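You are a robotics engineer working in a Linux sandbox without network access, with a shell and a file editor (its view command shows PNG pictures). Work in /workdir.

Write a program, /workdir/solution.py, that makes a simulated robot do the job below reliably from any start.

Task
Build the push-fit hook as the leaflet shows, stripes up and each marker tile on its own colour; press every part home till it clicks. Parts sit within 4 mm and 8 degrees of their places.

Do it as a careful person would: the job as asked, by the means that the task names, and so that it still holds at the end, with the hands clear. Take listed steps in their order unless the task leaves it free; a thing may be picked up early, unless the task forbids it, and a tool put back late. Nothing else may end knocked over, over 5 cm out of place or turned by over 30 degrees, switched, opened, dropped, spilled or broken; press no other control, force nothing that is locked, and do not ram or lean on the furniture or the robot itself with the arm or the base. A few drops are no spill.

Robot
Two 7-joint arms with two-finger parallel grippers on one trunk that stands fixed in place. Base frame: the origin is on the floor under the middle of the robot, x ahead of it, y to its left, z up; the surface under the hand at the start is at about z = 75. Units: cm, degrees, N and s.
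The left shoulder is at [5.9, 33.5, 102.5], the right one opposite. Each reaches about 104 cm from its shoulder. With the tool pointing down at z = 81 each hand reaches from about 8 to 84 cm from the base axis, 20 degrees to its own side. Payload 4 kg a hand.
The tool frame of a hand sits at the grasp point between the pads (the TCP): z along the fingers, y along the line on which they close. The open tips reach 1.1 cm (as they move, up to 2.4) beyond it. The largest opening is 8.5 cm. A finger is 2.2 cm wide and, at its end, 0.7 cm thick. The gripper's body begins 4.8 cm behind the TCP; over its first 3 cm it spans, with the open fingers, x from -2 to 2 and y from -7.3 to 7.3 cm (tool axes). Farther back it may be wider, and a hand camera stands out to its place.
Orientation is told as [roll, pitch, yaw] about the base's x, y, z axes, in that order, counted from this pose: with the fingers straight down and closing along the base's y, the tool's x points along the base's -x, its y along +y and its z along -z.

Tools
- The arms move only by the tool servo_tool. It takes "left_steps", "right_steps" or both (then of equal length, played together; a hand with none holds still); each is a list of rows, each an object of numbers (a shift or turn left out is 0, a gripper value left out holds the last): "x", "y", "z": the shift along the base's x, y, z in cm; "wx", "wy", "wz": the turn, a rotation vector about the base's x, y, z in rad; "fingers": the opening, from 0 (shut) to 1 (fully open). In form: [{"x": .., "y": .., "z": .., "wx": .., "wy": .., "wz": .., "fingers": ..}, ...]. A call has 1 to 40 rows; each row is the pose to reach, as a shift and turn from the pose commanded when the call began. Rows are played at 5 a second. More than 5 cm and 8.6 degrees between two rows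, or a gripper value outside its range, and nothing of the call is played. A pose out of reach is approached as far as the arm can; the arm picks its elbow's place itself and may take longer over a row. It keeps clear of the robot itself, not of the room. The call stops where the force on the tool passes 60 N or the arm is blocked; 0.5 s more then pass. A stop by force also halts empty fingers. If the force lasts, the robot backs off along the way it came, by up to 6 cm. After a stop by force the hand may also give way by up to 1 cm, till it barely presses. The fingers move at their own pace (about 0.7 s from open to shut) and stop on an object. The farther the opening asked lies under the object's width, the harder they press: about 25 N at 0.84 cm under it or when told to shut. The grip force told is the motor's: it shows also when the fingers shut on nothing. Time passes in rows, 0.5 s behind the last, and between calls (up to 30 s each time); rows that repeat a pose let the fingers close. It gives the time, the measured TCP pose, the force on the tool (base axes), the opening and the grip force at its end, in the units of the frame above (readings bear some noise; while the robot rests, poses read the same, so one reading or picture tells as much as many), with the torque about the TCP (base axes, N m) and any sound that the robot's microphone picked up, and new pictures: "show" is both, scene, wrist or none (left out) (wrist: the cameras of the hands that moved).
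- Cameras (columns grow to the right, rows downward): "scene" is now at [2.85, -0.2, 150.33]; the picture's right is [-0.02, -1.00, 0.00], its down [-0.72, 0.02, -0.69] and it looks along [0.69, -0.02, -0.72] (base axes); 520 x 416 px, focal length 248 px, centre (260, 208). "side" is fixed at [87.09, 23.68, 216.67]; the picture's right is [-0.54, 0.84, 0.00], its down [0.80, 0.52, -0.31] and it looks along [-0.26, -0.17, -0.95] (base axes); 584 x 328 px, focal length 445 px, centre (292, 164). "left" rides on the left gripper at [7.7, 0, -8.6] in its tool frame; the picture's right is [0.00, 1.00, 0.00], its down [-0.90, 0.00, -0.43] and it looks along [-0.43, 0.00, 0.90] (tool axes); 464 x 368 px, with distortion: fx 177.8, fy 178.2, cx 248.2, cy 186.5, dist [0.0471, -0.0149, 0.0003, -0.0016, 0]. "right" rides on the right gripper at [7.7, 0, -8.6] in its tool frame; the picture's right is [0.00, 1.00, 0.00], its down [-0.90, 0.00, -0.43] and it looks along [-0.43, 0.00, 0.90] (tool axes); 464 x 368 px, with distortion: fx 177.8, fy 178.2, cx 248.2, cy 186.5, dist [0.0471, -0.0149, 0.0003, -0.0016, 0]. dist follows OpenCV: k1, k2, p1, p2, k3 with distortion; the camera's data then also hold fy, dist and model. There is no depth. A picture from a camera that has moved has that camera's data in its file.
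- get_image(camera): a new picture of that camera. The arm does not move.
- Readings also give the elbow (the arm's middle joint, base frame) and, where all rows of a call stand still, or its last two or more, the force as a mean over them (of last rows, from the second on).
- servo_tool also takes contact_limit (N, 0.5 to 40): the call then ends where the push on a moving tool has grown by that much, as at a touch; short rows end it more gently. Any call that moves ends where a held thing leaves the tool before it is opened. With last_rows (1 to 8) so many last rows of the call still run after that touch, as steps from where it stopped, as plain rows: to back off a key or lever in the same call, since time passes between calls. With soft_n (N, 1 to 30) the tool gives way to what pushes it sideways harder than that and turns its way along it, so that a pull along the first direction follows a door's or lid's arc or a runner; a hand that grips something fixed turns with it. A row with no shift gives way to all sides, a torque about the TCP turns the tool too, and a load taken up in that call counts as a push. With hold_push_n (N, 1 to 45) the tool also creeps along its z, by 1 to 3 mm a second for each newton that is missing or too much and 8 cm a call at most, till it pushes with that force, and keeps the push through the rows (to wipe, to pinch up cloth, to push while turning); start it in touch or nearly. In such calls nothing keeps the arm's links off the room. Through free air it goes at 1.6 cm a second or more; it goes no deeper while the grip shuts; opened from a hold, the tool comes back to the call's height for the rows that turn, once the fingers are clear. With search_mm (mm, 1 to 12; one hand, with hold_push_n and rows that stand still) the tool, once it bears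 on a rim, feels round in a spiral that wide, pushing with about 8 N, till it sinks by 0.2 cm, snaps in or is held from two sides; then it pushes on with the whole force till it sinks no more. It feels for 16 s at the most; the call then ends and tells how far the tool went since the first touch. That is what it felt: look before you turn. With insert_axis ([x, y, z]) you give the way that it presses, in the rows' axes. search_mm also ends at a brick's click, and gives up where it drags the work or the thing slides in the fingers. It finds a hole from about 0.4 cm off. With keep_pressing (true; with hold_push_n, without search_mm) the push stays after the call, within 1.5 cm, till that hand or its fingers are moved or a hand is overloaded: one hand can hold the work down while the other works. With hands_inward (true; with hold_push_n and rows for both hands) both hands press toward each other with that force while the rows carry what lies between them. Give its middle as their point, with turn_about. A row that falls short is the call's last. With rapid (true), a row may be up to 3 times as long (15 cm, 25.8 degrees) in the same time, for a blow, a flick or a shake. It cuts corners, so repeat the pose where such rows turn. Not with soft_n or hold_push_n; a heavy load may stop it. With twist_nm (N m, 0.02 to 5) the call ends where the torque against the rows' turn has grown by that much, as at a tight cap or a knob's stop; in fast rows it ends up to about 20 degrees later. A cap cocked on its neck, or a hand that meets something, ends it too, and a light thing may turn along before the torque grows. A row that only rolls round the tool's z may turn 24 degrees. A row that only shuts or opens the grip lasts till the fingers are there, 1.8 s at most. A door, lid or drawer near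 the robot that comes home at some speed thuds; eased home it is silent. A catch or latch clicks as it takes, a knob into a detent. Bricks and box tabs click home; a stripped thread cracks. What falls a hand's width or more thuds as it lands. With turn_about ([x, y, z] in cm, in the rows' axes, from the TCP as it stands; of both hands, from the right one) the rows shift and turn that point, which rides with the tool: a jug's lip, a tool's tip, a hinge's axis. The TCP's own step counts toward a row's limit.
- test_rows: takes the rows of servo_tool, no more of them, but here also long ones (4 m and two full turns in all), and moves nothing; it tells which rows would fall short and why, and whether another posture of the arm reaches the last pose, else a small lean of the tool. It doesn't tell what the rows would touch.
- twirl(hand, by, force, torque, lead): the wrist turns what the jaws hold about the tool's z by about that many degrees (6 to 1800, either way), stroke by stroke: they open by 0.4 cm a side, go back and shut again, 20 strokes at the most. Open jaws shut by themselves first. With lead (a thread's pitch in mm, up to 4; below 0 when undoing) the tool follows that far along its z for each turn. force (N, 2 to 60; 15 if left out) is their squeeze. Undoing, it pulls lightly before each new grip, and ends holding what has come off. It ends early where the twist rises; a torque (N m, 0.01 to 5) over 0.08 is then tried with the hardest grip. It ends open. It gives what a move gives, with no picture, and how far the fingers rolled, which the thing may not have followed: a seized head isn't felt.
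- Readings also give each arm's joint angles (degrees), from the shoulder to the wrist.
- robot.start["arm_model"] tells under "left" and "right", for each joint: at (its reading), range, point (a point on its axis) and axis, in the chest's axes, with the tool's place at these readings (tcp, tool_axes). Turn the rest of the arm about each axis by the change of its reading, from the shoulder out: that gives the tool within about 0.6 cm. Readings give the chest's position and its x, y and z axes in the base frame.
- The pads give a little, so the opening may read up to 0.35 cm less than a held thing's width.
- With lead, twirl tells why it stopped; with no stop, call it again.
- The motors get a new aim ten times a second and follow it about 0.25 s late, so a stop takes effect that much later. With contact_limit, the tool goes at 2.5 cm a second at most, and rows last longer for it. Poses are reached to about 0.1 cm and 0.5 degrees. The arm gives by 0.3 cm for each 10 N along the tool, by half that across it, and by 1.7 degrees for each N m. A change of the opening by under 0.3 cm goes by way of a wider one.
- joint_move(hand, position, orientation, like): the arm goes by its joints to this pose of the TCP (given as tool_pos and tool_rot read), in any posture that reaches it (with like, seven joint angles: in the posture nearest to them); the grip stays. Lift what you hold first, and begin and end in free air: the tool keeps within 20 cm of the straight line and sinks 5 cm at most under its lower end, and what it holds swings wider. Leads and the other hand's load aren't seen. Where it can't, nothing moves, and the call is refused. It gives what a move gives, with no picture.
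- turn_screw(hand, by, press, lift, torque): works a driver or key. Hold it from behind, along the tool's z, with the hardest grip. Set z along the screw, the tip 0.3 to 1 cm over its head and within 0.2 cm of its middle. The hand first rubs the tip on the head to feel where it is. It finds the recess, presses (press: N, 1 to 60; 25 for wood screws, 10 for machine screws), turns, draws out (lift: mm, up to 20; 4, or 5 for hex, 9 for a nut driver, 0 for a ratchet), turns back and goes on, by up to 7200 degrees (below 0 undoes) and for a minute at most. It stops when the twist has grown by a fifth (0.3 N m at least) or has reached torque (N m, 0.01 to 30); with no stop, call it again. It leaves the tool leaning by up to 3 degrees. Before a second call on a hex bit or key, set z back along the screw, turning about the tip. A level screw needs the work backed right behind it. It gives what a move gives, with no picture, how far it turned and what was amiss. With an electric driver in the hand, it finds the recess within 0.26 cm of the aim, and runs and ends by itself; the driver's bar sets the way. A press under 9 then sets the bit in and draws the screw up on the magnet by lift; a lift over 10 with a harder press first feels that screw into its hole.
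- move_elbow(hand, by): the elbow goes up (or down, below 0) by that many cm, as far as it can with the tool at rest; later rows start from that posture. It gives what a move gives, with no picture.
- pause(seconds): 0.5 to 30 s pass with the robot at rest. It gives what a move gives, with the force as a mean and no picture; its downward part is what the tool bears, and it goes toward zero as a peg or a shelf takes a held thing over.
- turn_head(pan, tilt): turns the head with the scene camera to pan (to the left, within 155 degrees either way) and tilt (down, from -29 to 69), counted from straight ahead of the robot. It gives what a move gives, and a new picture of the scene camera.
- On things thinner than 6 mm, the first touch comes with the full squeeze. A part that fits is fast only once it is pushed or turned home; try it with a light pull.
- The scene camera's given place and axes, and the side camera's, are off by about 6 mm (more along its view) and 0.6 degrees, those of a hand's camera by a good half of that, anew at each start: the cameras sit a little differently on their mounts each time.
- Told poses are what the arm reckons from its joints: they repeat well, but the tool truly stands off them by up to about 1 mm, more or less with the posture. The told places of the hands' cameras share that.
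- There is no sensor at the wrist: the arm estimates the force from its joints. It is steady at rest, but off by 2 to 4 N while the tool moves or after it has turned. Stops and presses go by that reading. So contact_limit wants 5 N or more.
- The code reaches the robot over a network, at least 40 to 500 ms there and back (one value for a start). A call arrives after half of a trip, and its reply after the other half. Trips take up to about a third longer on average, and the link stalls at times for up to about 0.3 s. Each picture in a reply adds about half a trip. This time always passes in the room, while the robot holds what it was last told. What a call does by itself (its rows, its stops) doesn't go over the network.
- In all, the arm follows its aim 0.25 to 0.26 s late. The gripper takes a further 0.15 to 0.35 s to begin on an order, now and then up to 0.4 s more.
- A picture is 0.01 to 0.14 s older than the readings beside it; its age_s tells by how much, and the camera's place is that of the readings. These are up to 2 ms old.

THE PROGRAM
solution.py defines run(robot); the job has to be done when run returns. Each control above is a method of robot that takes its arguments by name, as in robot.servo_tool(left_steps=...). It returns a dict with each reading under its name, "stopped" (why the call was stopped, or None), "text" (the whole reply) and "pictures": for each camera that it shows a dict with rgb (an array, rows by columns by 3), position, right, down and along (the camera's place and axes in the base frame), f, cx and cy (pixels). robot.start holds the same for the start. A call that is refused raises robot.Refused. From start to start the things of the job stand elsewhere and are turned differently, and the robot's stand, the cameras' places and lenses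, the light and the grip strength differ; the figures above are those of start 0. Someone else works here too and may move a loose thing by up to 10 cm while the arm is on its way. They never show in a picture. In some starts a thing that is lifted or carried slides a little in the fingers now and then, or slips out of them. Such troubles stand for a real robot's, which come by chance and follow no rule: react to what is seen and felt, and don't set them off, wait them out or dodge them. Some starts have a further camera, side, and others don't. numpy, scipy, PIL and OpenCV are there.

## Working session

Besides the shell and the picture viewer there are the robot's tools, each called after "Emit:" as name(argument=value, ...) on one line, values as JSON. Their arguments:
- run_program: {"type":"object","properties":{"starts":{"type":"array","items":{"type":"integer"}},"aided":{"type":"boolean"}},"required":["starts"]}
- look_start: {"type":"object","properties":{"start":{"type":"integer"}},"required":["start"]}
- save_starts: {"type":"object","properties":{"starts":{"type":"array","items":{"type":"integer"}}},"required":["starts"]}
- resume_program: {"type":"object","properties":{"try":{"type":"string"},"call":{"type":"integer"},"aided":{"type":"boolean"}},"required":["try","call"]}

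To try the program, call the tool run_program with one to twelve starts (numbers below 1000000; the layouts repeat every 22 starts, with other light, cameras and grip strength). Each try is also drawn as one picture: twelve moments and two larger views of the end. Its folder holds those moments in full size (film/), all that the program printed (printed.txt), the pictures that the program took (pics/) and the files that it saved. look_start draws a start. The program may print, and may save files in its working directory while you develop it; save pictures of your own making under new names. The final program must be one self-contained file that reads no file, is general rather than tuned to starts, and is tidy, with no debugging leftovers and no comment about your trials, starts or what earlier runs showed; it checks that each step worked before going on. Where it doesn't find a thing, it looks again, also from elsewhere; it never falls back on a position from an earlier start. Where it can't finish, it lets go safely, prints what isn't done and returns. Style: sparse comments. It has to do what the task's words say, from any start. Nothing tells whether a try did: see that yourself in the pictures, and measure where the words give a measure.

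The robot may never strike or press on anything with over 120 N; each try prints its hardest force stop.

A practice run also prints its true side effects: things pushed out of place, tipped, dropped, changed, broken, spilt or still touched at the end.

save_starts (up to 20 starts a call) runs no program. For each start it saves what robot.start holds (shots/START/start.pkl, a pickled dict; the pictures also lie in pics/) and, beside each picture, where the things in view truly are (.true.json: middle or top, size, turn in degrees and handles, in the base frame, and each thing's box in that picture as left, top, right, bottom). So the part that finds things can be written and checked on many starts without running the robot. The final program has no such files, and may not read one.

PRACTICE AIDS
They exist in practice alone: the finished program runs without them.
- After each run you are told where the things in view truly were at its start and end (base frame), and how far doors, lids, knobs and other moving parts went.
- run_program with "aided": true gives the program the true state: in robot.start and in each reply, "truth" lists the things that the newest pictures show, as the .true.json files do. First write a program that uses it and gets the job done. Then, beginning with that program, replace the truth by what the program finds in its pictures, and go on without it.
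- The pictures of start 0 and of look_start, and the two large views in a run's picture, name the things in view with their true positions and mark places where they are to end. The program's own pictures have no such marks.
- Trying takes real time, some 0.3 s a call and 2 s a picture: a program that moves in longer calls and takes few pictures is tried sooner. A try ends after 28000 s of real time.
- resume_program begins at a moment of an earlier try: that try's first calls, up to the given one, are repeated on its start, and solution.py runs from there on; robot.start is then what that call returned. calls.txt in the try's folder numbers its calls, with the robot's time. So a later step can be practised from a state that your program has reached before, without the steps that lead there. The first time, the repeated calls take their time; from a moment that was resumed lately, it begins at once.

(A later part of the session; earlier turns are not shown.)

```bash
cd /workdir && cat src/d_find.py src/e_arms.py
```

```text
# ---------------------------------------------------------------- finding things

CELL = 0.5
GRID = np.stack(np.meshgrid(np.arange(22, 100, CELL), np.arange(-85, 85, CELL), [TABLE], indexing="ij"), -1)[:, :, 0]
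LEAFLET_LEAN = 30.4
# What a pixel counts for a pose if it has the expected colour, and against it if not.
EVIDENCE = {"white": (0.15, 0.6), "grey": (0.5, 0.5), "print": (0.3, 1.0), "any": (0.0, 0.0)}


def disc(radius):
    size = 2 * int(radius / CELL) + 1
    return cv2.getStructuringElement(cv2.MORPH_ELLIPSE, (size, size))


def from_above(views, maps, height, others=()):
    """The mean of the views' maps on the table grid, and each view's share in it."""
    points = GRID + height * Z
    total, shares = 0, []
    for view, values in zip(views, maps):
        uv, to_eye = view.project(points), view.pose[:3, 3] - points
        nearness = 1000 * unit(to_eye)[..., 2] ** 2 / (to_eye ** 2).sum(-1)
        shares.append(sample(view.open_pixels(others), uv, cv2.BORDER_CONSTANT) * nearness)
        total = total + shares[-1] * sample(values, uv)
    return total / (sum(shares) + 0.02), np.array(shares)


def colour_maps(views, colour):
    return [view.likeness[COLOURS.index(colour)] for view in views]


def peaks(values, count, spacing):
    values = values.copy()
    for _ in range(count):
        index = np.unravel_index(values.argmax(), values.shape)
        yield index, values[index]
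        values[np.linalg.norm(GRID - GRID[index], axis=-1) < spacing] = -np.inf


def bare_table(views):
    maps = [ramp(view.rgb.min(-1), 0.55, 0.7) * white for view, white in zip(views, colour_maps(views, "white"))]
    return from_above(views, maps, 0.0)[0]


def find_trays(views):
    slate, table = from_above(views, colour_maps(views, "slate"), 0.8)[0], bare_table(views)
    window = np.moveaxis(np.mgrid[-38:39, -38:39, 1:2], 0, -1)[:, :, 0] * CELL
    yaws, scores = range(0, 180, 2), []
    for yaw in yaws:
        beyond = outside(TRAY.solids_at(turn(Z, yaw))[0][0], window)
        inner, ring = beyond < 0, (beyond > 0) & (beyond < 2)
        scores.append(cv2.filter2D(slate - table, -1, inner / inner.sum()) + cv2.filter2D(table, -1, ring / ring.sum()))
    scores = np.array(scores)
    return [flat_pose(*GRID[i, j], yaws[scores[:, i, j].argmax()])
            for (i, j), score in peaks(scores.max(0), 2, 20) if score > 0.8]


def find_leaflet(views):
    """The pose of the middle of the leaflet's foot and its half width, from print seen in stereo."""
    sift, features, points = cv2.SIFT_create(contrastThreshold=0.02), [], []
    for view in views:
        grey = np.clip(view.rgb.mean(-1) * 220, 0, 255).astype(np.uint8)
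        keys, codes = sift.detectAndCompute(grey, (view.open_pixels() > 0.9).astype(np.uint8))
        if len(keys) > 2:
            features.append((view.pose[:3, 3], view.rays(np.array([key.pt for key in keys])), codes))
    for (a, rays_a, codes_a), (b, rays_b, codes_b) in itertools.combinations(features, 2):
        for match, second in cv2.BFMatcher().knnMatch(codes_a, codes_b, 2):
            if match.distance < 0.8 * second.distance:
                ra, rb = rays_a[match.queryIdx], rays_b[match.trainIdx]
                s, t = np.linalg.lstsq(np.c_[ra, -rb], b - a, rcond=None)[0]
                if 10 < s < 80 and ra @ rb < 0.99 and np.linalg.norm(a + s * ra - b - t * rb) < 0.4:
                    points.append(a + s * ra)
    points = np.reshape([p for p in points if TABLE + 3 < p[2] < TABLE + 27], (-1, 3))
    best, found = 14, None
    for yaw in range(-45, 46):
        local = apply(turn(Z, -yaw), points)
        foot = local[:, 0] - (local[:, 2] - TABLE) * np.tan(np.radians(LEAFLET_LEAN))
        agree = abs(foot[local[:, 2] > TABLE + 6, None] - foot) < 0.7
        votes = (agree & (local[:, 2] > TABLE + 6)).sum(1)
        if len(votes) and votes.max() > best:
            best, on_it = votes.max(), agree[votes.argmax()]
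            across = local[on_it, 1]
            across = across[abs(across - np.median(across)) < 32]
            middle = turn(Z, yaw) @ shift(np.median(foot[on_it]), (across.min() + across.max()) / 2, TABLE)
            found = middle, max(22.0, 42 - np.ptp(across) / 2)
    return found


def floor_at(xy, trays):
    in_tray = any(outside(TRAY.solids_at(tray)[0][0], np.r_[xy[:2], TABLE + 0.6]) < 0 for tray in trays)
    return TABLE + TRAY_FLOOR * in_tray


def resting_pose(shape, attitude, xy, trays=()):
    """The pose with that attitude and its middle above xy, raised off the table or tray as the attitude is."""
    T = shift(*xy[:2]) @ attitude @ shift(*-shape.middle)
    return shift(z=floor_at(xy, trays) + attitude[2, 3] - apply(T, shape.corners)[:, 2].min()) @ T


def likely_poses(shape, ways, views, around, radius, trays, others):
    """For each attitude, the few poses near a point whose colours match best."""
    gain, loss = np.array([EVIDENCE.get(c, (1.0, 1.0)) for c in COLOURS], np.float32).T[..., None, None]
    evidence = [(ndimage.uniform_filter(view.likeness, (1, 3, 3)) * (gain + loss) - loss) * view.open_pixels(others)
                for view in views]
    steps = np.arange(-radius, radius + 0.01, 0.3)
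    spots = np.array([(around[0] + dx, around[1] + dy, TABLE + 2) for dx in steps for dy in steps])
    centre = np.r_[around[:2], TABLE + 2]
    slides = [view.project(spots) - view.project(centre) for view in views]
    stride, found = len(shape.skin) // 350 | 1, []
    for attitude in ways:
        square_on = shape.marker is not None and abs(attitude[2, 2]) > 0.99
        ranked = []
        for yaw in range(0, 90 if square_on else 360, 10):
            T, scores = resting_pose(shape, turn(Z, yaw) @ attitude, centre, trays), 0
            for view, maps, slide in zip(views, evidence, slides):
                points, areas, colours = facing_skin(view, shape, T, stride)
                scores = scores + look_up(maps, colours, view.project(points) + slide[:, None]) @ areas
            ranked.append((scores.max(), yaw, scores.argmax()))
        for _ in range(1 if square_on else 4):
            score, yaw, spot = max(ranked)
            found.append((score, resting_pose(shape, turn(Z, yaw) @ attitude, spots[spot], trays)))
            ranked = [entry for entry in ranked if abs(wrap(entry[1] - yaw)) > 45]
    found.sort(key=lambda entry: -entry[0])
    return [T for score, T in found[:10] if score >= found[0][0] - 0.6 * abs(found[0][0]) - 20]


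def colour_match(shape, T, views, others):
    matched, area = 0.0, 15.0
    for view in views:
        points, areas, colours = facing_skin(view, shape, T, len(shape.skin) // 1500 | 1)
        areas = areas * view.sees(points, others=others) * (colours != COLOURS.index("any"))
        areas *= np.where(colours == COLOURS.index("white"), 0.3, 1.0)
        matched += look_up(view.likeness, colours, view.project(points)) @ areas
        area += areas.sum()
    return matched / area


GOOD_FIT, SURE_FIT = 0.4, 0.63
LEANING = [turn(X, tilt) @ turn(Z, yaw) for tilt, step in ((25, 60), (55, 30), (90, 30), (125, 30), (155, 60))
           for yaw in range(0, 360, step)]


def refine(shape, T, views, others, prior=RESTING, spans=SPANS):
    """The quality, from 0 to 1, and the pose of the best fit near a pose."""
    (T,), (support,) = fit([(shape, T, prior, others)], views, spans)
    core = apply(T, shape.middle + 0.6 * (shape.points[::9] - shape.middle))
    overlap = sum((outside(planes, core) < -0.2).mean() for planes, _ in others)
    return support * colour_match(shape, T, views, others) * ramp(overlap, 0.2, 0.02), T


def best_of(entries):
    return max(entries, key=lambda entry: entry[0], default=(0.0, None))


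def polish(shape, fits, views, others):
    """More fits around the best ones: ribs and inner edges can catch a fit one step off."""
    more = []
    for _, T in sorted(fits, key=lambda entry: -entry[0])[:2]:
        middle = apply(T, shape.middle)
        seeds = [shift(*middle) @ turn(Z, angle) @ shift(*-middle) @ T for angle in (-8, 8)]
        seeds += [T @ shift(step) for step in (-0.8, 0.8) if abs(T[2, 0]) < 0.01]
        more += [refine(shape, seed, views, others) for seed in seeds]
    return fits + more


def find_near(shape, views, around, radius, trays, others):
    """The best fit of a part that lies by itself near a point."""
    ways, fits = shape.attitudes, []
    for group in ([ways[:1], ways[1:]] if shape.marker is None else [ways]):
        if group and best_of(fits)[0] < SURE_FIT:
            seeds = likely_poses(shape, group, views, around, radius, trays, others)
            found = polish(shape, [refine(shape, T, views, others) for T in seeds], views, others)
            fits += [(quality - 0.02 * (tilt_of(T) > 5), T) for quality, T in found]
    return best_of(fits)


def find_closely(shape, views, around, trays, others):
    """The best fit of a part near a point, also if it leans on something or lies on top of it."""
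    def freely(seed):
        quality, T = refine(shape, seed, views, others, LOOSE, np.geomspace(9, 1.5, 14))
        return quality - 0.04, T

    fits = [find_near(shape, views, around, 3.0, trays, others)]
    loose = freely(fits[0][1])
    if apart(loose[1], fits[0][1])[1] > 4 or abs(loose[1][2, 3] - fits[0][1][2, 3]) > 0.35:
        fits.append(loose)
    for group in ([shift(z=2 * HALF) @ way for way in shape.attitudes], LEANING):
        if best_of(fits)[0] < SURE_FIT and len(shape.attitudes) > 1:
            fits += map(freely, likely_poses(shape, group, views, around, 3.0, trays, others))
    return best_of(fits)


def blobs_of(values, size):
    """The map without its lines and areas that are longer than the size."""
    n, lines = int(size / CELL) | 1, []
    for angle in np.radians(range(0, 180, 15)):
        tip = np.rint((n // 2) * np.array([np.cos(angle), np.sin(angle)])).astype(int)
        line = cv2.line(np.zeros((n, n), np.uint8), (n // 2 - tip).tolist(), (n // 2 + tip).tolist(), 1)
        lines.append(cv2.morphologyEx(cv2.dilate(values, disc(0.5)), cv2.MORPH_OPEN, line))
    return ndimage.gaussian_filter(np.maximum(values - np.max(lines, axis=0), 0), 1.0 / CELL)


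def sightings(shape, views, area, trays, others, view_count=3):
    """Fits of a part to the blobs of its colour within an area of the table grid, the best first."""
    halos = [(planes - [0, 0, 0, 0.5], corners) for planes, corners in others]
    values, shares = from_above(views, colour_maps(views, shape.colour), 2.9 if shape.marker is None else 2.0, halos)
    size = min(np.ptp(shape.corners, axis=0).max(), 11)
    blobs, fits = blobs_of(values, size + 4) * area, []
    for (i, j), strength in peaks(blobs, 5, 3.5):
        if strength > max(0.01, 0.15 * blobs.max()) and best_of(fits)[0] < SURE_FIT:
            nearest = [views[k] for k in np.argsort(-shares[:, i, j])[:view_count] if shares[k, i, j] > 0]
            if nearest:
                fits.append(find_near(shape, nearest, GRID[i, j], max(3.0, 0.45 * size), trays, others))
    return sorted((entry for entry in fits if entry[0] > 0.1), key=lambda entry: -entry[0])


def read_marker(shape, T, views, others=()):
    """The tile's pose turned by the quarter turns that its marker shows, or None if it is illegible."""
    cells = np.array([(MARKER_CELL * (col - 1.5), MARKER_CELL * (1.5 - row), 0.62) for row in range(4) for col in range(4)])
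    options = [T @ turn(Z, 90 * k) for k in range(4)]
    best = (0.7, None)
    for view in views:
        if unit(view.pose[:3, 3] - T[:3, 3]) @ T[:3, 2] > 0.4 and view.sees(apply(T, cells), others=others).all():
            for option in options:
                seen = sample(view.rgb, view.project(apply(option, cells))).mean(-1)
                match = unit(seen - seen.mean()) @ unit(shape.marker - shape.marker.mean())
                best = max(best, (match, option), key=lambda entry: entry[0])
    return best[1]


def with_marker_cells(shape):
    """A copy of a tile with the edges between its marker's cells, which show from close by."""
    shape, cells = copy.copy(shape), np.pad(shape.marker.reshape(4, 4), 1)
    for row, col in itertools.product(range(5), repeat=2):
        corner = np.array([MARKER_CELL * (col - 2), MARKER_CELL * (2 - row), 0.61])
        for neighbour, along in ((cells[row, col + 1], Y), (cells[row + 1, col], -X)):
            if neighbour != cells[row, col]:
                shape.add_edge(corner, corner + MARKER_CELL * along, Z, Z)
    return shape


def slid_poses(shape, hand, held, view, count=4):
    """The poses that fit a picture's edges best, of those that a part can slide to between the pads."""
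    dx, dy = (cv2.Sobel(np.sqrt(view.rgb), -1, *order, scale=1 / 8) for order in ((1, 0), (0, 1)))
    tensor = np.dstack([(dx * dx).sum(-1), 2 * (dx * dy).sum(-1), (dy * dy).sum(-1)])
    tensor /= cv2.dilate(tensor[..., 0] + tensor[..., 2], np.ones((5, 5)))[..., None] + 1e-4
    slides = np.array([(x, 0, z) for x in np.arange(-1.5, 1.51, 0.1) for z in np.arange(-1.0, 2.01, 0.1)])
    found = []
    for angle in range(-32, 33, 4):
        T = hand @ shift(z=1.5) @ turn(Y, angle) @ shift(z=-1.5) @ held
        points, tangents, weights = visible_edges(view, shape, T, ())
        points = apply(T, points)
        u, v = unit(view.project(points + 0.01 * tangents @ T[:3, :3].T) - view.project(points)).T
        seen = sample(tensor, view.project(points + (slides @ hand[:3, :3].T)[:, None]))
        scores = (seen * np.c_[v * v, -u * v, u * u]).sum(-1) @ weights / (weights.sum() + 3)
        scores -= 0.02 * np.linalg.norm(slides, axis=1) + 0.001 * abs(angle)
        found.append((scores.max(), shift(*hand[:3, :3] @ slides[scores.argmax()]) @ T))
    return [T for _, T in sorted(found, key=lambda entry: -entry[0])[:count]]

# ---------------------------------------------------------------- the arms

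UPPER_ARM, FOREARM, HAND_LENGTH = 42.1, 31.4, 31.0
FULL_OPENING = 8.5
TRANSIT = TABLE + 17


def arm_points(hand, T, swivel=25.0):
    """Shoulder, elbow and wrist for one or many hand poses, with the elbow up and swung outward."""
    shoulder = np.array([6.0, 33.2 * SIDE[hand], 102.5])
    wrist = T[..., :3, 3] - HAND_LENGTH * T[..., :3, 2]
    span, along = np.linalg.norm(wrist - shoulder, axis=-1, keepdims=True), unit(wrist - shoulder)
    out = unit(np.cross(Z, along))
    a = np.minimum((span ** 2 + UPPER_ARM ** 2 - FOREARM ** 2) / (2 * span), UPPER_ARM - 0.01)
    s = np.radians(swivel) * SIDE[hand]
    elbow = shoulder + a * along + np.sqrt(UPPER_ARM ** 2 - a * a) * (np.cos(s) * np.cross(along, out) + np.sin(s) * out)
    return shoulder, elbow, wrist


def posture(hand, T):
    shoulder, elbow, wrist = arm_points(hand, T)
    links = [Z, unit(elbow - shoulder), unit(wrist - elbow), T[..., :3, 2]]
    hinges = [unit(np.cross(a, b)) for a, b in zip(links, links[1:])]
    bends = [np.arccos(np.clip((a * b).sum(-1), -1, 1)) for a, b in zip(links, links[1:])]
    rolls = [np.arctan2((np.cross(a, b) * axis).sum(-1), (a * b).sum(-1)) * SIDE[hand]
             for a, b, axis in zip([Y] + hinges, hinges + [-T[..., :3, 1]], [-Z] + links[1:])]
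    return np.degrees([rolls[0], bends[0], rolls[1], bends[1], rolls[2], bends[2], rolls[3]])


def strain(hand, T):
    """A cost that rises toward the arm's limits and is infinite out of reach."""
    q, wrist = abs(posture(hand, T)), arm_points(hand, T)[2]
    room = np.min([q[3] - 18, 138 - q[3], 165 - q[4], 112 - q[5], q[5] - 8, 168 - q[6], 3 * (wrist[..., 0] - 22)], axis=0)
    return np.where(room > 0, 1.5 * ramp(room, 30, 0) ** 2, np.inf)


def arm_line(hand, T):
    joints = [*arm_points(hand, T), T[:3, 3] - 20 * T[:3, 2]]
    return np.vstack([np.linspace(a, b, 8) for a, b in zip(joints, joints[1:])])


def sweep(hand, A, B):
    """Poses on the straight way from A to B, rolling the way round that the wrist allows."""
    axis = np.cross(A[:3, 2], B[:3, 2])
    lean = unit(axis) * np.arctan2(np.linalg.norm(axis), A[:3, 2] @ B[:3, 2])
    roll = heading(inv(spin(lean) @ A) @ B)
    wrist_turn = SIDE[hand] * (posture(hand, B)[6] - posture(hand, A)[6])
    roll = wrist_turn + wrap(roll - wrist_turn)
    poses = []
    for share in np.linspace(0, 1, 3 + int(max(apart(A, B)[0] / 3.6, np.hypot(roll, np.degrees(np.linalg.norm(lean))) / 7.5))):
        poses.append(spin(share * lean) @ A @ turn(Z, share * roll))
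        poses[-1][:3, 3] = A[:3, 3] + share * (B[:3, 3] - A[:3, 3])
    return poses


class Arms:
    def __init__(self, robot):
        self.robot, self.state = robot, dict(robot.start)
        self.mounts = {hand: np.eye(4) for hand in HANDS}
        self.gripping = set()
        self.clicked = False

    def call(self, tool, **arguments):
        try:
            reply = getattr(self.robot, tool)(**arguments)
        except self.robot.Refused as refusal:
            raise Setback(f"{tool} was refused: {refusal}") from refusal
        self.state.update(reply)
        self.clicked |= any(word in str(reply.get("heard")) for word in ("snap", "click"))
        return reply

    def pose(self, hand):
        T = shift(*self.state[hand + "_tool_pos"])
        T[:3, :3] = Rotation.from_euler("xyz", self.state[hand + "_tool_rot"], degrees=True).as_matrix()
        return T @ TOOL_DOWN

    def width(self, hand):
        return float(np.clip(self.state[hand + "_gripper_width"], 0, FULL_OPENING))

    def look(self, hand):
        picture = self.call("get_image", camera=hand)["pictures"][hand]
        return View(picture, self.mounts[hand], [s for h in HANDS for s in hand_solids(self.pose(h), self.width(h))])

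    def follow(self, paths, speed=20.0, opening=None, **options):
        """Moves each hand through its poses; False if the motion was stopped."""
        tracks = {}
        for hand, poses in paths.items():
            tracks[hand] = []
            for A, B in zip([self.pose(hand)] + poses, poses):
                distance, angle = apart(A, B)
                count = 1 + int(max(5 * distance / speed, angle / 8.2))
                tracks[hand] += [blend(A, B, (k + 1) / count) for k in range(count)]
        length = max(map(len, tracks.values())) + 1
        for rows in np.array_split(np.arange(length), 1 + length // 41):
            steps = {}
            for hand, track in tracks.items():
                start, fingers = self.pose(hand), {} if opening is None else {"fingers": min(opening / FULL_OPENING, 1.0)}
                moves = [np.r_[T[:3, 3] - start[:3, 3], rotvec_between(start, T)]
                         for T in (track[min(k, len(track) - 1)] for k in rows)]
                steps[hand + "_steps"] = [dict(zip(("x", "y", "z", "wx", "wy", "wz"), m.tolist()), **fingers) for m in moves]
            if self.call("servo_tool", **steps, **options)["stopped"]:
                return False
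        return True

    def move(self, hand, *poses, **options):
        self.follow({hand: list(poses)}, **options)
        distance, angle = apart(self.pose(hand), poses[-1])
        if distance > 0.6 or angle > 3:
            raise Setback(f"the {hand} hand stopped {distance:.1f} cm and {angle:.0f} degrees short of its goal")

    def feel(self, hand, goal, force, speed=2.5):
        """Moves until a touch; gives the way that is left."""
        self.follow({hand: [goal]}, speed, contact_limit=force)
        return apart(self.pose(hand), goal)[0]

    def settle(self, hand, goal):
        """Moves slowly, and again while a remainder is left."""
        for _ in range(3):
            distance, angle = apart(self.pose(hand), goal)
            if distance > 0.04 or angle > 0.4:
                self.move(hand, goal, speed=6)

    def open(self, hand, width):
        self.call("servo_tool", **{hand + "_steps": [{"fingers": min(width / FULL_OPENING, 1.0)}] * 2})
        self.gripping.discard(hand)

    def grip(self, hand, width):
        self.call("servo_tool", **{hand + "_steps": [{"fingers": 0.0}] * 2})
        self.gripping.add(hand)
        self.check_grip(hand, width)

    def check_grip(self, hand, width):
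        if abs(self.width(hand) - width) > 0.45:
            raise Setback(f"the {hand} fingers are {self.width(hand):.1f} cm apart instead of {width:.1f}")

    def rise(self, hand):
        if self.pose(hand)[2, 3] < TRANSIT - 1:
            self.follow({hand: [at_height(self.pose(hand), TRANSIT)]})

    def swing(self, hand, T):
        """Crosses free air by the joints, which also restores the arm's posture."""
        self.rise(hand)
        angles = Rotation.from_matrix((T @ TOOL_DOWN)[:3, :3]).as_euler("xyz", degrees=True)
        try:
            self.call("joint_move", hand=hand, position=T[:3, 3].tolist(), orientation=angles.tolist(),
                      like=posture(hand, T).tolist())
        except Setback:
            self.move(hand, *sweep(hand, self.pose(hand), T))

    def detour(self, hand, T):
        """The largest turn of a joint that it takes to reach one or many poses."""
        return abs(posture(hand, T).T - self.state[hand + "_joint angles"]).max(-1)

    def rest(self, hand):
        poses = np.array([hand_pose((44, 46 * SIDE[hand], TRANSIT), yaw) for yaw in range(0, 360, 20)])
        self.swing(hand, poses[(self.detour(hand, poses) + 20 * strain(hand, poses)).argmin()])

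    def make_way(self, hand, *goals):
        """Sends the other arm to rest if it is free and near this one's way."""
        other, poses = OTHER[hand], [self.pose(hand), *goals]
        mine = np.vstack([[*arm_line(hand, T), T[:3, 3]] for A, B in zip(poses, goals) for T in sweep(hand, A, B)])
        theirs = np.vstack([arm_line(other, self.pose(other)), self.pose(other)[:3, 3]])
        if other not in self.gripping and cKDTree(mine[:, :2]).query(theirs[:, :2])[0].min() < 24:
            self.rest(other)

    def travel(self, hand, goal, opening=None):
        """Takes an empty hand to a pose above the things on the table."""
        self.make_way(hand, goal)
        here, other = self.pose(hand), OTHER[hand]
        if apart(here, goal)[0] < 12 and self.detour(hand, goal) < 35:
            level = max(here[2, 3], goal[2, 3])
            self.move(hand, at_height(here, level), at_height(goal, level), goal, opening=opening)
            return
        above = at_height(goal, max(goal[2, 3], TRANSIT))
        if other in self.gripping:
            above = shift(*4 * unit(goal[:2, 3] - self.pose(other)[:2, 3])) @ above
        self.swing(hand, within_reach(hand, above))
        self.move(hand, goal, opening=opening)


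def within_reach(hand, T):
    shoulder, _, wrist = arm_points(hand, T)
    excess = np.linalg.norm(wrist - shoulder) - (UPPER_ARM + FOREARM - 1.0)
    return shift(*max(excess, 0) * 1.2 * unit(shoulder[:2] - wrist[:2])) @ T
```

```bash
cd /workdir && cat src/f_plan.py src/g_scene.py
```

```text
# ---------------------------------------------------------------- planning grasps

HOVER = 5.0
RUN_UP = PLUG + 0.8
PLAY = 0.8  # the gap between an opened finger and the part


def hand_planes(width, play):
    return np.array([planes for planes, _ in hand_solids(np.eye(4), width, play)])


def hand_points(width, play=0.0):
    """Points along the edges of a hand's solids."""
    return np.vstack([np.linspace(corners[i], corners[i ^ bit], 2 + int(np.linalg.norm(corners[i] - corners[i ^ bit]) / 1.5))
                      for _, corners in hand_solids(np.eye(4), width, play) for i in (0, 3, 5, 6) for bit in (1, 2, 4)])


OPEN_HAND = hand_points(FULL_OPENING)


def clearance(planes, T, points):
    planes = planes @ inv(T)
    return (planes[..., :3] @ points.T + planes[..., 3:]).max(1).min(initial=9.0)


def closeness(gaps, least, ample):
    """A cost that rises as a gap narrows and is infinite under the least."""
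    return np.where(gaps < least, np.inf, ramp(gaps, ample, least))


class Grasps:
    """All the hand poses, in a shape's frame, that pinch it without touching it elsewhere."""

    def __init__(self, shape):
        entries, points = [], shape.points
        angles, plays = (range(0, 360, 15), (PLAY, 0.35)) if len(shape.attitudes) > 1 else (range(120, 241, 15), (PLAY,))
        for frame, width, cost in shape.pinches:
            planes = hand_planes(width + 0.4, PLAY - 0.2)
            near = points[np.linalg.norm(points - frame[:3, 3], axis=1) < 11][::2]
            for angle, flip, depth in itertools.product(angles, (0, 180), (1.05, 0.75, 0.45, 0.15)):
                T = frame @ turn(Y, angle) @ turn(Z, flip) @ shift(z=depth - finger_reach(width))
                if clearance(planes, T, near) > 0.12:
                    entries += [(T, frame[:3, 3], width, play, cost + 2.5 * (1.05 - depth) ** 2 + 4 * (PLAY - play))
                                for play in plays]
        self.poses, self.centres, self.widths, self.plays, self.costs = map(np.array, zip(*entries))


class ArmModel:
    """A hand and its arm, for keeping two of them apart."""

    def __init__(self, hand, T, width):
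        self.pose, self.planes = T, hand_planes(width, PLAY)
        self.points, self.line = apply(T, hand_points(width, PLAY)), arm_line(hand, T)
        self.tree = cKDTree(self.line)

    def gap_to(self, other, offset=np.zeros(3)):
        return min(clearance(other.planes, other.pose, self.points + offset),
                   clearance(self.planes, self.pose, other.points - offset),
                   other.tree.query(self.line + offset)[0].min() - 10,
                   other.tree.query(self.points[::3] + offset)[0].min() - 5,
                   self.tree.query(other.points[::3] - offset)[0].min() - 5)


def staged(name):
    return PLACES[name] @ shift(-RUN_UP)


def working_zone(names):
    """Points of the table, in the handle's frame, that fingers and parts cover while these parts are joined."""
    zone = []
    for name in names:
        low, high = SHAPES[name].corners.min(0), SHAPES[name].corners.max(0)
        if name not in TILES:
            xs, ys = np.linspace(low[0] - RUN_UP, 0, 6), np.linspace(low[1] - 2.4, high[1] + 2.4, 4)
            zone += [apply(PLACES[name], np.array([x, y, 0])) for x in xs for y in ys]
    return np.reshape(zone, (-1, 3))


def on_grid(values, points):
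    cells = (points[..., :2] - GRID[0, 0, :2]) / CELL
    return ndimage.map_coordinates(values, np.moveaxis(cells, -1, 0), order=1)

# ---------------------------------------------------------------- what is known of the table

class Scene:
    """Where things are. The handle stands for the whole work: joined parts become part of its shape."""

    def __init__(self):
        self.shapes, self.poses = copy.deepcopy(SHAPES), {}
        self.trays, self.leaflet, self.room = [], None, None
        self.grasp_cache = {}
        self.marker_read = {}

    def merge(self, name):
        self.shapes[HANDLE].attach(self.shapes.pop(name), PLACES[name]).attitudes = [np.eye(4)]
        self.poses.pop(name, None)
        self.grasp_cache.pop(HANDLE, None)

    def grasps(self, name):
        if name not in self.grasp_cache:
            self.grasp_cache[name] = Grasps(self.shapes[name])
        return self.grasp_cache[name]

    def middle(self, name):
        return apply(self.poses[name], self.shapes[name].middle)

    def solids(self, *without):
        return [s for name, T in self.poses.items() if name not in without for s in self.shapes[name].solids_at(T)]

    def obstacles(self, *without):
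        points = [apply(T, self.shapes[name].points) for name, T in self.poses.items() if name not in without]
        points += [apply(T, TRAY_RIM) for T in self.trays]
        points += [apply(T, TRAY_RINGS) for T in sorted(self.trays, key=lambda T: T[1, 3])[:1]]
        return np.vstack(points + [np.zeros((1, 3))])

    def gap_to_leaflet(self, points):
        if self.leaflet is None:
            return np.full(points.shape[:-1], 99.0)
        foot, half_width = self.leaflet
        local = apply(inv(foot @ turn(Y, LEAFLET_LEAN)), points)
        return np.maximum(-local[..., 0], abs(local[..., 1]) - half_width)

    def search_area(self):
        return (np.hypot(GRID[..., 0] - 6, abs(GRID[..., 1]) - 33) < 84) & (self.gap_to_leaflet(GRID) > 0.5)

    def map_room(self, views):
        """For each cell of the table, its distance from what has to stay where it is."""
        free = cv2.morphologyEx(bare_table(views), cv2.MORPH_CLOSE, disc(1.5)) > 0.5
        parts = np.vstack([apply(T, self.shapes[name].points) for name, T in self.poses.items()])
        free |= cKDTree(parts[:, :2]).query(GRID[..., :2], distance_upper_bound=4)[0] < 3.5
        for tray in self.trays:
            free &= outside(TRAY.solids_at(tray)[0][0], GRID + 0.6 * Z) > 0
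        self.room = ndimage.distance_transform_edt(free & (self.gap_to_leaflet(GRID) > 2.5), CELL) - CELL / 2

    def grasp_costs(self, name, T, wanted=True):
        """For each hand, how awkward each grasp is with the part at that pose."""
        grasps = self.grasps(name)
        hands = T @ grasps.poses
        tilt, roll = np.degrees([np.arccos(np.clip(-hands[:, 2, 2], -1, 1)), np.arcsin(np.clip(hands[:, 2, 1], -1, 1))])
        costs = np.full((2, len(hands)), np.inf)
        obstacles = self.obstacles(name)
        for width, play in set(zip(grasps.widths, grasps.plays)):
            some = np.flatnonzero((tilt < 65) & (abs(roll) < 40) & (grasps.widths == width) & (grasps.plays == play) & wanted)
            corners = np.vstack([corners for _, corners in hand_solids(np.eye(4), width, play)])
            corners = corners @ hands[some, :3, :3].transpose(0, 2, 1) + hands[some, None, :3, 3]
            cost = grasps.costs[some] + (tilt[some] / 40) ** 2 + (roll[some] / 20) ** 2
            cost += 2 * closeness(self.gap_to_leaflet(corners).min(1), 1.5, 5)
            floor = floor_at(apply(T, self.shapes[name].middle), self.trays)
            cost[corners[..., 2].min(1) < floor + 0.25] = np.inf
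            cost += closeness(corners[:, -40:, 2].min(1) - floor, 1.2, 3)
            reach = np.array([np.maximum(strain(hand, hands[some]), strain(hand, shift(z=HOVER) @ hands[some])) for hand in HANDS])
            planes = hand_planes(width - 0.6, play + 0.3)
            for k in np.flatnonzero(np.isfinite(cost + reach.min(0))):
                near = obstacles[((obstacles > corners[k].min(0) - 1) & (obstacles < corners[k].max(0) + 1)).all(1)]
                cost[k] += closeness(clearance(planes, hands[some[k]], near), 0.15, 0.9)
            costs[:, some] = cost + reach
        return costs

    def carry_costs(self, name, T):
        grasps, centre = self.grasps(name), self.shapes[name].skin[:, :3].mean(0)
        lever = np.linalg.norm(grasps.centres - centre, axis=1)
        wrists = np.array([posture(hand, T @ grasps.poses)[6] for hand in HANDS])
        return self.grasp_costs(name, T, lever < lever.min() + 5) + 0.1 * (lever - lever.min()), wrists

    def spare_spot(self, name, keep_free, near):
        """A roomy place for a part, off the given points and not far from another."""
        taken = np.vstack([self.obstacles(name), keep_free])
        room = np.minimum(self.room, cKDTree(taken[:, :2]).query(GRID[..., :2], distance_upper_bound=12)[0])
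        size = np.ptp(self.shapes[name].corners, axis=0).max() / 2
        merit = np.minimum(room, size + 5) - 0.12 * np.linalg.norm(GRID[..., :2] - near[:2], axis=-1)
        return GRID[np.unravel_index(merit.argmax(), merit.shape)]

    def plan_carry(self, name, goals, keep_free, detour):
        """The first move (hand, grasp, pose of the part) on the cheapest way to one of the goals."""
        shape, poses = self.shapes[name], [self.poses[name], *goals]
        nodes = [self.carry_costs(name, T) for T in poses]
        nodes[0][0][:] += [detour(hand, poses[0] @ self.grasps(name).poses) / 400 for hand in HANDS]

        def edge(a, b):
            return nodes[a][0] + nodes[b][0] + ((nodes[a][1] - nodes[b][1]) / 150) ** 2 + 4

        remaining = np.r_[np.inf, np.zeros(len(goals))]
        if min(edge(0, b).min() for b in range(1, len(poses))) > 14:
            spot = self.spare_spot(name, keep_free, np.array([48.0, 0.0]))
            if shape.marker is None:
                ways = shape.attitudes[:5]
            else:
                ways = [np.eye(4)] + [turn(X, angle) @ turn(Z, yaw) for angle in (48, 90) for yaw in range(0, 360, 90)]
            stops = [resting_pose(shape, turn(Z, yaw) @ way, spot) for way in ways for yaw in range(0, 360, 45)]
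            poses += stops
            nodes += [self.carry_costs(name, T) for T in stops]
            edges = np.array([[edge(a, b).min() for b in range(len(poses))] for a in range(len(poses))])
            remaining = np.r_[remaining, np.full(len(stops), np.inf)]
            for _ in range(3):
                remaining = np.minimum(remaining, (edges + remaining).min(1))
        total, b = min((edge(0, b).min() + remaining[b], b) for b in range(1, len(poses)))
        if not np.isfinite(total):
            raise Setback(f"no hand can move the {name} from where it lies")
        h, k = np.unravel_index(edge(0, b).argmin(), nodes[0][0].shape)
        return HANDS[h], k, poses[b]

    def plan_join(self, name, margin, detour):
        """Hand and grasp for holding the work, and for pushing the part."""
        work = self.poses[HANDLE]
        seat = work @ PLACES[name]
        options = []
        for body, T in ((HANDLE, work), (name, seat)):
            offsets = apply(inv(seat) @ T, self.grasps(body).centres)
            costs = self.grasp_costs(body, T, (abs(offsets[:, 1]) < 12) & (offsets[:, 0] < 24)
                                     & (self.grasps(body).costs < 1.7))
            costs += 0.03 * abs(offsets[:, 0]) + 0.4 * np.maximum(abs(offsets[:, 1]) - 1.2, 0)
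            if body == name:
                costs = np.maximum(costs, self.grasp_costs(name, work @ staged(name)))
            options.append(costs + [detour(hand, T @ self.grasps(body).poses) / 600 for hand in HANDS])
        totals = np.array([options[0][h][:, None] + options[1][1 - h] for h in range(2)])
        pairs = np.argwhere(np.isfinite(totals))
        models, back = {}, -RUN_UP * seat[:3, 0]
        for h, i, k in pairs[np.argsort(totals[tuple(pairs.T)])]:
            holder, pusher = HANDS[h], HANDS[1 - h]
            for hand, body, T, index in ((holder, HANDLE, work, i), (pusher, name, seat, k)):
                if (hand, body, index) not in models:
                    grasps = self.grasps(body)
                    models[hand, body, index] = ArmModel(hand, T @ grasps.poses[index], grasps.widths[index])
            holding, pushing = models[holder, HANDLE, i], models[pusher, name, k]
            if holding.tree.query(pushing.line)[0].min() > 10 + margin and all(
                    pushing.gap_to(holding, offset) > margin
                    for offset in (seat[:3, 0], back, back + HOVER * Z, back + 2 * HOVER * Z)):
                return holder, i, pusher, k
        raise Setback(f"the hands find no room to join the {name}")

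    def has_room(self, site, names):
        return on_grid(self.room, apply(site, working_zone(names))).min(initial=9.0) > 0.3

    def plan_site(self, built, to_come):
        """Where the work should lie so that as many of the coming parts as possible can be joined there."""
        spots = GRID[::2, ::2].reshape(-1, 3)
        spots = spots[on_grid(self.room, spots) > 3]
        loose = [self.middle(name) for name in self.poses if name != HANDLE]
        gaps = cKDTree(np.reshape(loose + [np.zeros(3)], (-1, 3))[:, :2]).query(GRID[..., :2])[0]
        for count in range(len(to_come), 0, -1):
            zone, sites = working_zone(built + to_come[:count]), []
            for yaw in range(60, 121, 5):
                points = apply(turn(Z, yaw), zone) + spots[:, None]
                middle = apply(turn(Z, yaw), working_zone(CHAIN).mean(0)) + spots
                cost = 3 * closeness(on_grid(self.room, points).min(1), 0.7, 2.5) + ((yaw - 90) / 25) ** 2
                cost += (((middle[:, :2] - [53, -3]) / [8, 10]) ** 2).sum(1) + (on_grid(gaps, points).min(1) < 4)
                sites.append((cost.min(), flat_pose(*spots[cost.argmin(), :2], TABLE + HALF, yaw)))
            cost, site = min(sites, key=lambda entry: entry[0])
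            if np.isfinite(cost):
                return site
        raise Setback("there is no room on the table for the hook")
```

```bash
cd /workdir && cat src/h_look.py; cat dev/build.py dev/spy.py dev/ed.py dev/truth.py
```

```text
# ---------------------------------------------------------------- looking

SURVEY = [(48, 24, 0, -12), (48, 12, 0, -12), (52, 14, 90, 0), (52, 42, 90, 0)]  # x, y, yaw, pitch of the left hand
WIDER_SURVEY = [(56, 60, 110, 0), (36, 56, 130, 0), (38, 30, 160, 0), (52, 14, 160, 0)]


def nearest_views(views, point, count=3):
    seeing = [view for view in views if view.sees(point[None])[0]]
    return sorted(seeing, key=lambda view: np.linalg.norm(view.pose[:3, 3] - point))[:count]


class Eyes:
    """Keeps the scene up to date with the hands' cameras."""

    def __init__(self, arms, scene):
        self.arms, self.scene = arms, scene
        self.calibrated = False

    def tour(self, stations):
        views = []
        for station in stations:
            self.arms.follow({hand: sweep(hand, self.arms.pose(hand), T)[1:] for hand, T in station.items()}, opening=FULL_OPENING)
            views += [self.arms.look(hand) for hand in station]
        return views

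    def survey(self, doubted, wide):
        scene = self.scene
        stations = [{hand: hand_pose((x, y * SIDE[hand], TABLE + 27), yaw * SIDE[hand], pitch) for hand in HANDS}
                    for x, y, yaw, pitch in SURVEY + WIDER_SURVEY * wide]
        for hand in sorted(HANDS, key=lambda hand: self.arms.pose(hand)[1, 3] * -SIDE[hand]):
            self.arms.travel(hand, stations[0][hand])
        views, first = self.tour(stations), not self.calibrated
        scene.leaflet = find_leaflet(views) or scene.leaflet
        closer = self.calibrate(views) if first else []
        trays = [refine(TRAY, T, views + closer, scene.solids())[1] for T in find_trays(views + closer)]
        scene.trays = [T if abs(heading(T)) < 90 else T @ turn(Z, 180) for T in trays]
        self.find_all(views + closer, None if first else doubted, SURE_FIT if first else 1.0)
        scene.map_room(views)

    def calibrate(self, overview):
        """Corrects each camera's mount from three looks at the coloured parts in the tray on its side."""
        scene, trays = self.scene, sorted(find_trays(overview), key=lambda T: -T[1, 3])
        if len(trays) < 2:
            raise Setback("the trays were not found")
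        views = self.tour([{hand: within_reach(hand, shift(*tray[:2, 3], TABLE + z) @ turn(Y, -8) @ hand_pose((0, 0, 0), yaw * SIDE[hand], pitch))
                            for hand, tray in zip(HANDS, trays)} for yaw, z, pitch in ((90, 17, 0), (180, 13, 15), (35, 12, -10))])
        for name, shape in scene.shapes.items():
            if shape.colour in HUES and shape.marker is None:
                upright = copy.copy(shape)
                upright.attitudes = shape.attitudes[:1]
                quality, T = best_of(sightings(upright, views[:2], scene.search_area(), trays, scene.solids(name), 1))
                if quality > 0.7 * GOOD_FIT:
                    scene.poses[name] = T
        for hand, tray in zip(HANDS, trays):
            names = [name for name, T in scene.poses.items() if apart(T, tray)[0] < 22]
            bodies = [(scene.shapes[name], scene.poses[name], RESTING, scene.solids(name)) for name in names]
            own = [view for view in overview + views if view.mount is self.arms.mounts[hand]]
            poses, support = fit(bodies, own, np.geomspace(12, 1.5, 24), calibrate=True)
            note("calibrated", hand, support, self.arms.mounts[hand][:3, 3])  # dev
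            if (support > 0.5).sum() < 2:
                self.arms.mounts[hand][:] = np.eye(4)
                raise Setback(f"the {hand} camera could not be calibrated")
            scene.poses.update(zip(names, poses))
        self.calibrated = True
        return views

    def find_all(self, views, doubted, trusted):
        """Refits the known parts and seeks the others; a find of less than the trusted quality gets a closer look."""
        scene, last_seen = self.scene, {}
        for name in list(scene.poses):
            last_seen[name] = scene.middle(name)
            quality, T = refine(scene.shapes[name], scene.poses.pop(name), nearest_views(views, last_seen[name]), scene.solids())
            if quality > 0.48 and name != doubted:
                scene.poses[name] = T
        for name in sorted(scene.shapes, key=lambda name: (name not in last_seen, scene.shapes[name].colour not in HUES)):
            shape = scene.shapes[name]
            if name in scene.poses or name in last_seen and self.inspect(name, last_seen[name], SURE_FIT - 0.1):
                continue
            for quality, T in sightings(shape, views, scene.search_area(), scene.trays, scene.solids())[:3]:
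                note("sighting", name, quality, T, check=(name, T))  # dev
                if quality > trusted:
                    scene.poses[name] = T
                if quality > trusted or self.inspect(name, apply(T, shape.middle)):
                    break

    def inspect(self, name, around, least=GOOD_FIT):
        """Finds a part near a point from three close looks."""
        scene, shape, options = self.scene, self.scene.shapes[name], []
        for hand, yaw, pitch in itertools.product(HANDS, range(0, 360, 30), (0, 15, 30)):
            middle = flat_pose(*around[:2], np.clip(2 * around[2] - TABLE + 4, TABLE + 11, TABLE + 16), yaw)
            poses = np.array([middle @ hand_pose((x, y, 0), 0, pitch) for x, y in ((0, -5), (0, 5), (9 - pitch / 3, 0))])
            gap = min(scene.gap_to_leaflet(apply(T, OPEN_HAND)).min() for T in poses)
            cost = strain(hand, poses).max() + closeness(gap, 2, 6) + pitch / 20 + self.arms.detour(hand, poses[0]) / 200
            options.append((cost, hand, poses))
        cost, hand, poses = min(options, key=lambda option: option[0])
        if not np.isfinite(cost):
            return False
        self.arms.travel(hand, poses[0], FULL_OPENING)
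        views = [self.arms.look(hand)] + self.tour([{hand: T} for T in poses[1:]])
        quality, T = find_closely(shape, views, around, scene.trays, scene.solids(name))
        note("inspected", name, quality, T, check=(name, T))  # dev
        if quality < least:
            return False
        turned = None if shape.marker is None else read_marker(shape, T, views, scene.solids(name))
        scene.poses[name], scene.marker_read[name] = T if turned is None else turned, turned is not None
        return True

    def track(self, name, views):
        """Refits a resting part to close pictures; True if it has hardly moved."""
        scene, before = self.scene, self.scene.poses[name]
        quality, T = refine(scene.shapes[name], before, views, scene.solids(name))
        note("tracked", name, quality, np.array(apart(before, T)), check=(name, T))  # dev
        if quality < GOOD_FIT:
            raise Setback(f"the {name} is not where it was")
        scene.poses[name] = T
        distance, angle = apart(before, T)
        return distance < 0.6 and angle < 6

    def in_hand(self, hand, name, held, view):
        """The pose of a carried part in the hand's frame, allowing for a slide between the pads."""
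        shape, at = self.scene.shapes[name], self.arms.pose(hand)
        shape = shape if shape.marker is None else with_marker_cells(shape)
        prior = freedom((0.5, 0.3, 0.5), (0.3, 15, 0.3), at)
        bodies = [(shape, T, prior, ()) for T in [at @ held] + slid_poses(shape, at, held, view)]
        poses, support = fit(bodies, [view], (2.5, 2, 1.5, 1.5))
        support[0] += 0.04
        T = poses[support.argmax()]
        note("in hand", name, support.max(), support.argmax(), (inv(at) @ T)[:3, 3] - held[:3, 3], np.degrees(rotvec_between(held, inv(at) @ T))[1], check=(name, T))  # dev
        return inv(at) @ T if support.max() > GOOD_FIT else held
import glob,sys,re
src='\n'.join(open(f).read() for f in sorted(glob.glob('/workdir/src/*.py')))
if sys.argv[1]=='final': src=''.join(l for l in src.splitlines(True) if not l.rstrip().endswith('# dev'))
else:
    src+=open('/workdir/dev/truth.py').read()+open('/workdir/dev/spy.py').read()+'\n'+'\n'.join(sys.argv[2:])+'\n'
open('/workdir/solution.py','w').write(src); compile(src,'s','exec'); print(len(src.splitlines()),'lines')

import pickle,time
np.set_printoptions(suppress=True,precision=2,linewidth=200)
SPY=None
def note(*a,check=None):
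    s=SPY
    if s is None: return
    o=[hs(x) if isinstance(x,np.ndarray) and x.shape==(4,4) else '%.2f'%x if isinstance(x,(float,np.floating)) else str(x) for x in a]
    if check and check[1] is not None and TN[check[0]] in s.truth:
        n,T=check; t=s.truth[TN[n]]
        o.append('ERR %s y%.1f t%.0f/%s'%(apply(T,bmid(n))-t['centre'],wrap(heading(T)-heading(tpose(n,s.truth))),tilt_of(T),t.get('tilt')))
    if check: s.fits.append((s.n,a[0],check))
    print('[%d %.0fs]'%(s.n,s.clock),*o,file=s.out)
class Spy:
    def __init__(s,robot):
        global SPY; SPY=s
        s.r=robot; s.start=robot.start; s.Refused=robot.Refused; s.n=0; s.clock=0; s.truth={}; s.pics={}; s.fits=[]
        s.out=open('out.txt','w',buffering=1); s.raw=open('raw.txt','w',buffering=1); s.t0=time.process_time(); s.w0=time.time()
    def __getattr__(s,tool):
        def f(**k):
            s.n+=1
            try: r=getattr(s.r,tool)(**k)
            except s.Refused as e:
                note('REFUSED',tool,str(e)[:200]); raise
            s.clock=r.get('clock',s.clock)
            if r.get('pictures'):
                for t in r.get('truth') or []: s.truth[t['name']]=t
            print(s.n,tool,{a:((len(b),{c:round(d,2) for c,d in b[-1].items()}) if 'steps' in a else np.round(b,1).tolist() if isinstance(b,list) else b) for a,b in k.items()},'=>',r['text'].replace('\n',' | ')[:1200] if tool!='get_image' else '',file=s.raw)
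            if r['stopped'] or r.get('heard'): note('  *',tool,r['stopped'],r.get('heard'))
            if tool=='get_image':
                j=s.job; s.pics[s.n]=dict(cam=k['camera'],pic={a:b for a,b in r['pictures'][k['camera']].items() if a!='rgb'},read={a:b for a,b in j.arms.state.items() if 'tool' in a or 'width' in a or 'joint' in a},truth=dict(s.truth),poses=dict(j.scene.poses),built=list(j.built),png=cv2.imencode('.png',np.asarray(r['pictures'][k['camera']]['rgb']))[1])
                if len(s.pics)%10==0: s.dump()
            return r
        return f
    def dump(s):
        j=s.job; pickle.dump(dict(pics=s.pics,fits=s.fits,mounts=j.arms.mounts,trays=j.scene.trays,leaflet=j.scene.leaflet,room=j.scene.room,site=j.site),open('log.pkl','wb'))
    def finish(s):
        s.dump(); print('calls',s.n,'clock %.0f cpu %.0f wall %.0f'%(s.clock,time.process_time()-s.t0,time.time()-s.w0))
def sub(f,*pairs):
    import glob
    f=glob.glob('/workdir/src/%s_*.py'%f)[0]; s=open(f).read()
    for a,b in zip(pairs[::2],pairs[1::2]):
        if isinstance(a,tuple):
            i=s.index(a[0]); j=s.index(a[1],i) if a[1] else len(s); s=s[:i]+b+s[j:]
        else:
            assert a in s,(f,a); s=s.replace(a,b)
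    open(f,'w').write(s)
TN={n:n.replace('tube','striped tube').replace('tile','marker tile').replace('handle','tool handle').replace('cap','end cap') for n in SHAPES}
def bmid(n): c=SHAPES[n].corners; return (c.min(0)+c.max(0))/2
def tpose(n,truth):
    t=truth[TN[n]]
    yaw=t['yaw']+(0 if n==HANDLE else 180 if n=='blue tile' else 90)
    return flat_pose(*t['centre'],yaw)@shift(*-bmid(n))
def hs(T):
    return '(%.1f %.1f %.1f y%.0f p%.0f r%.0f)'%(*T[:3,3],heading(T),-np.degrees(np.arcsin(np.clip(-T[2,0],-1,1))),np.degrees(np.arcsin(np.clip(T[2,1],-1,1))))
```

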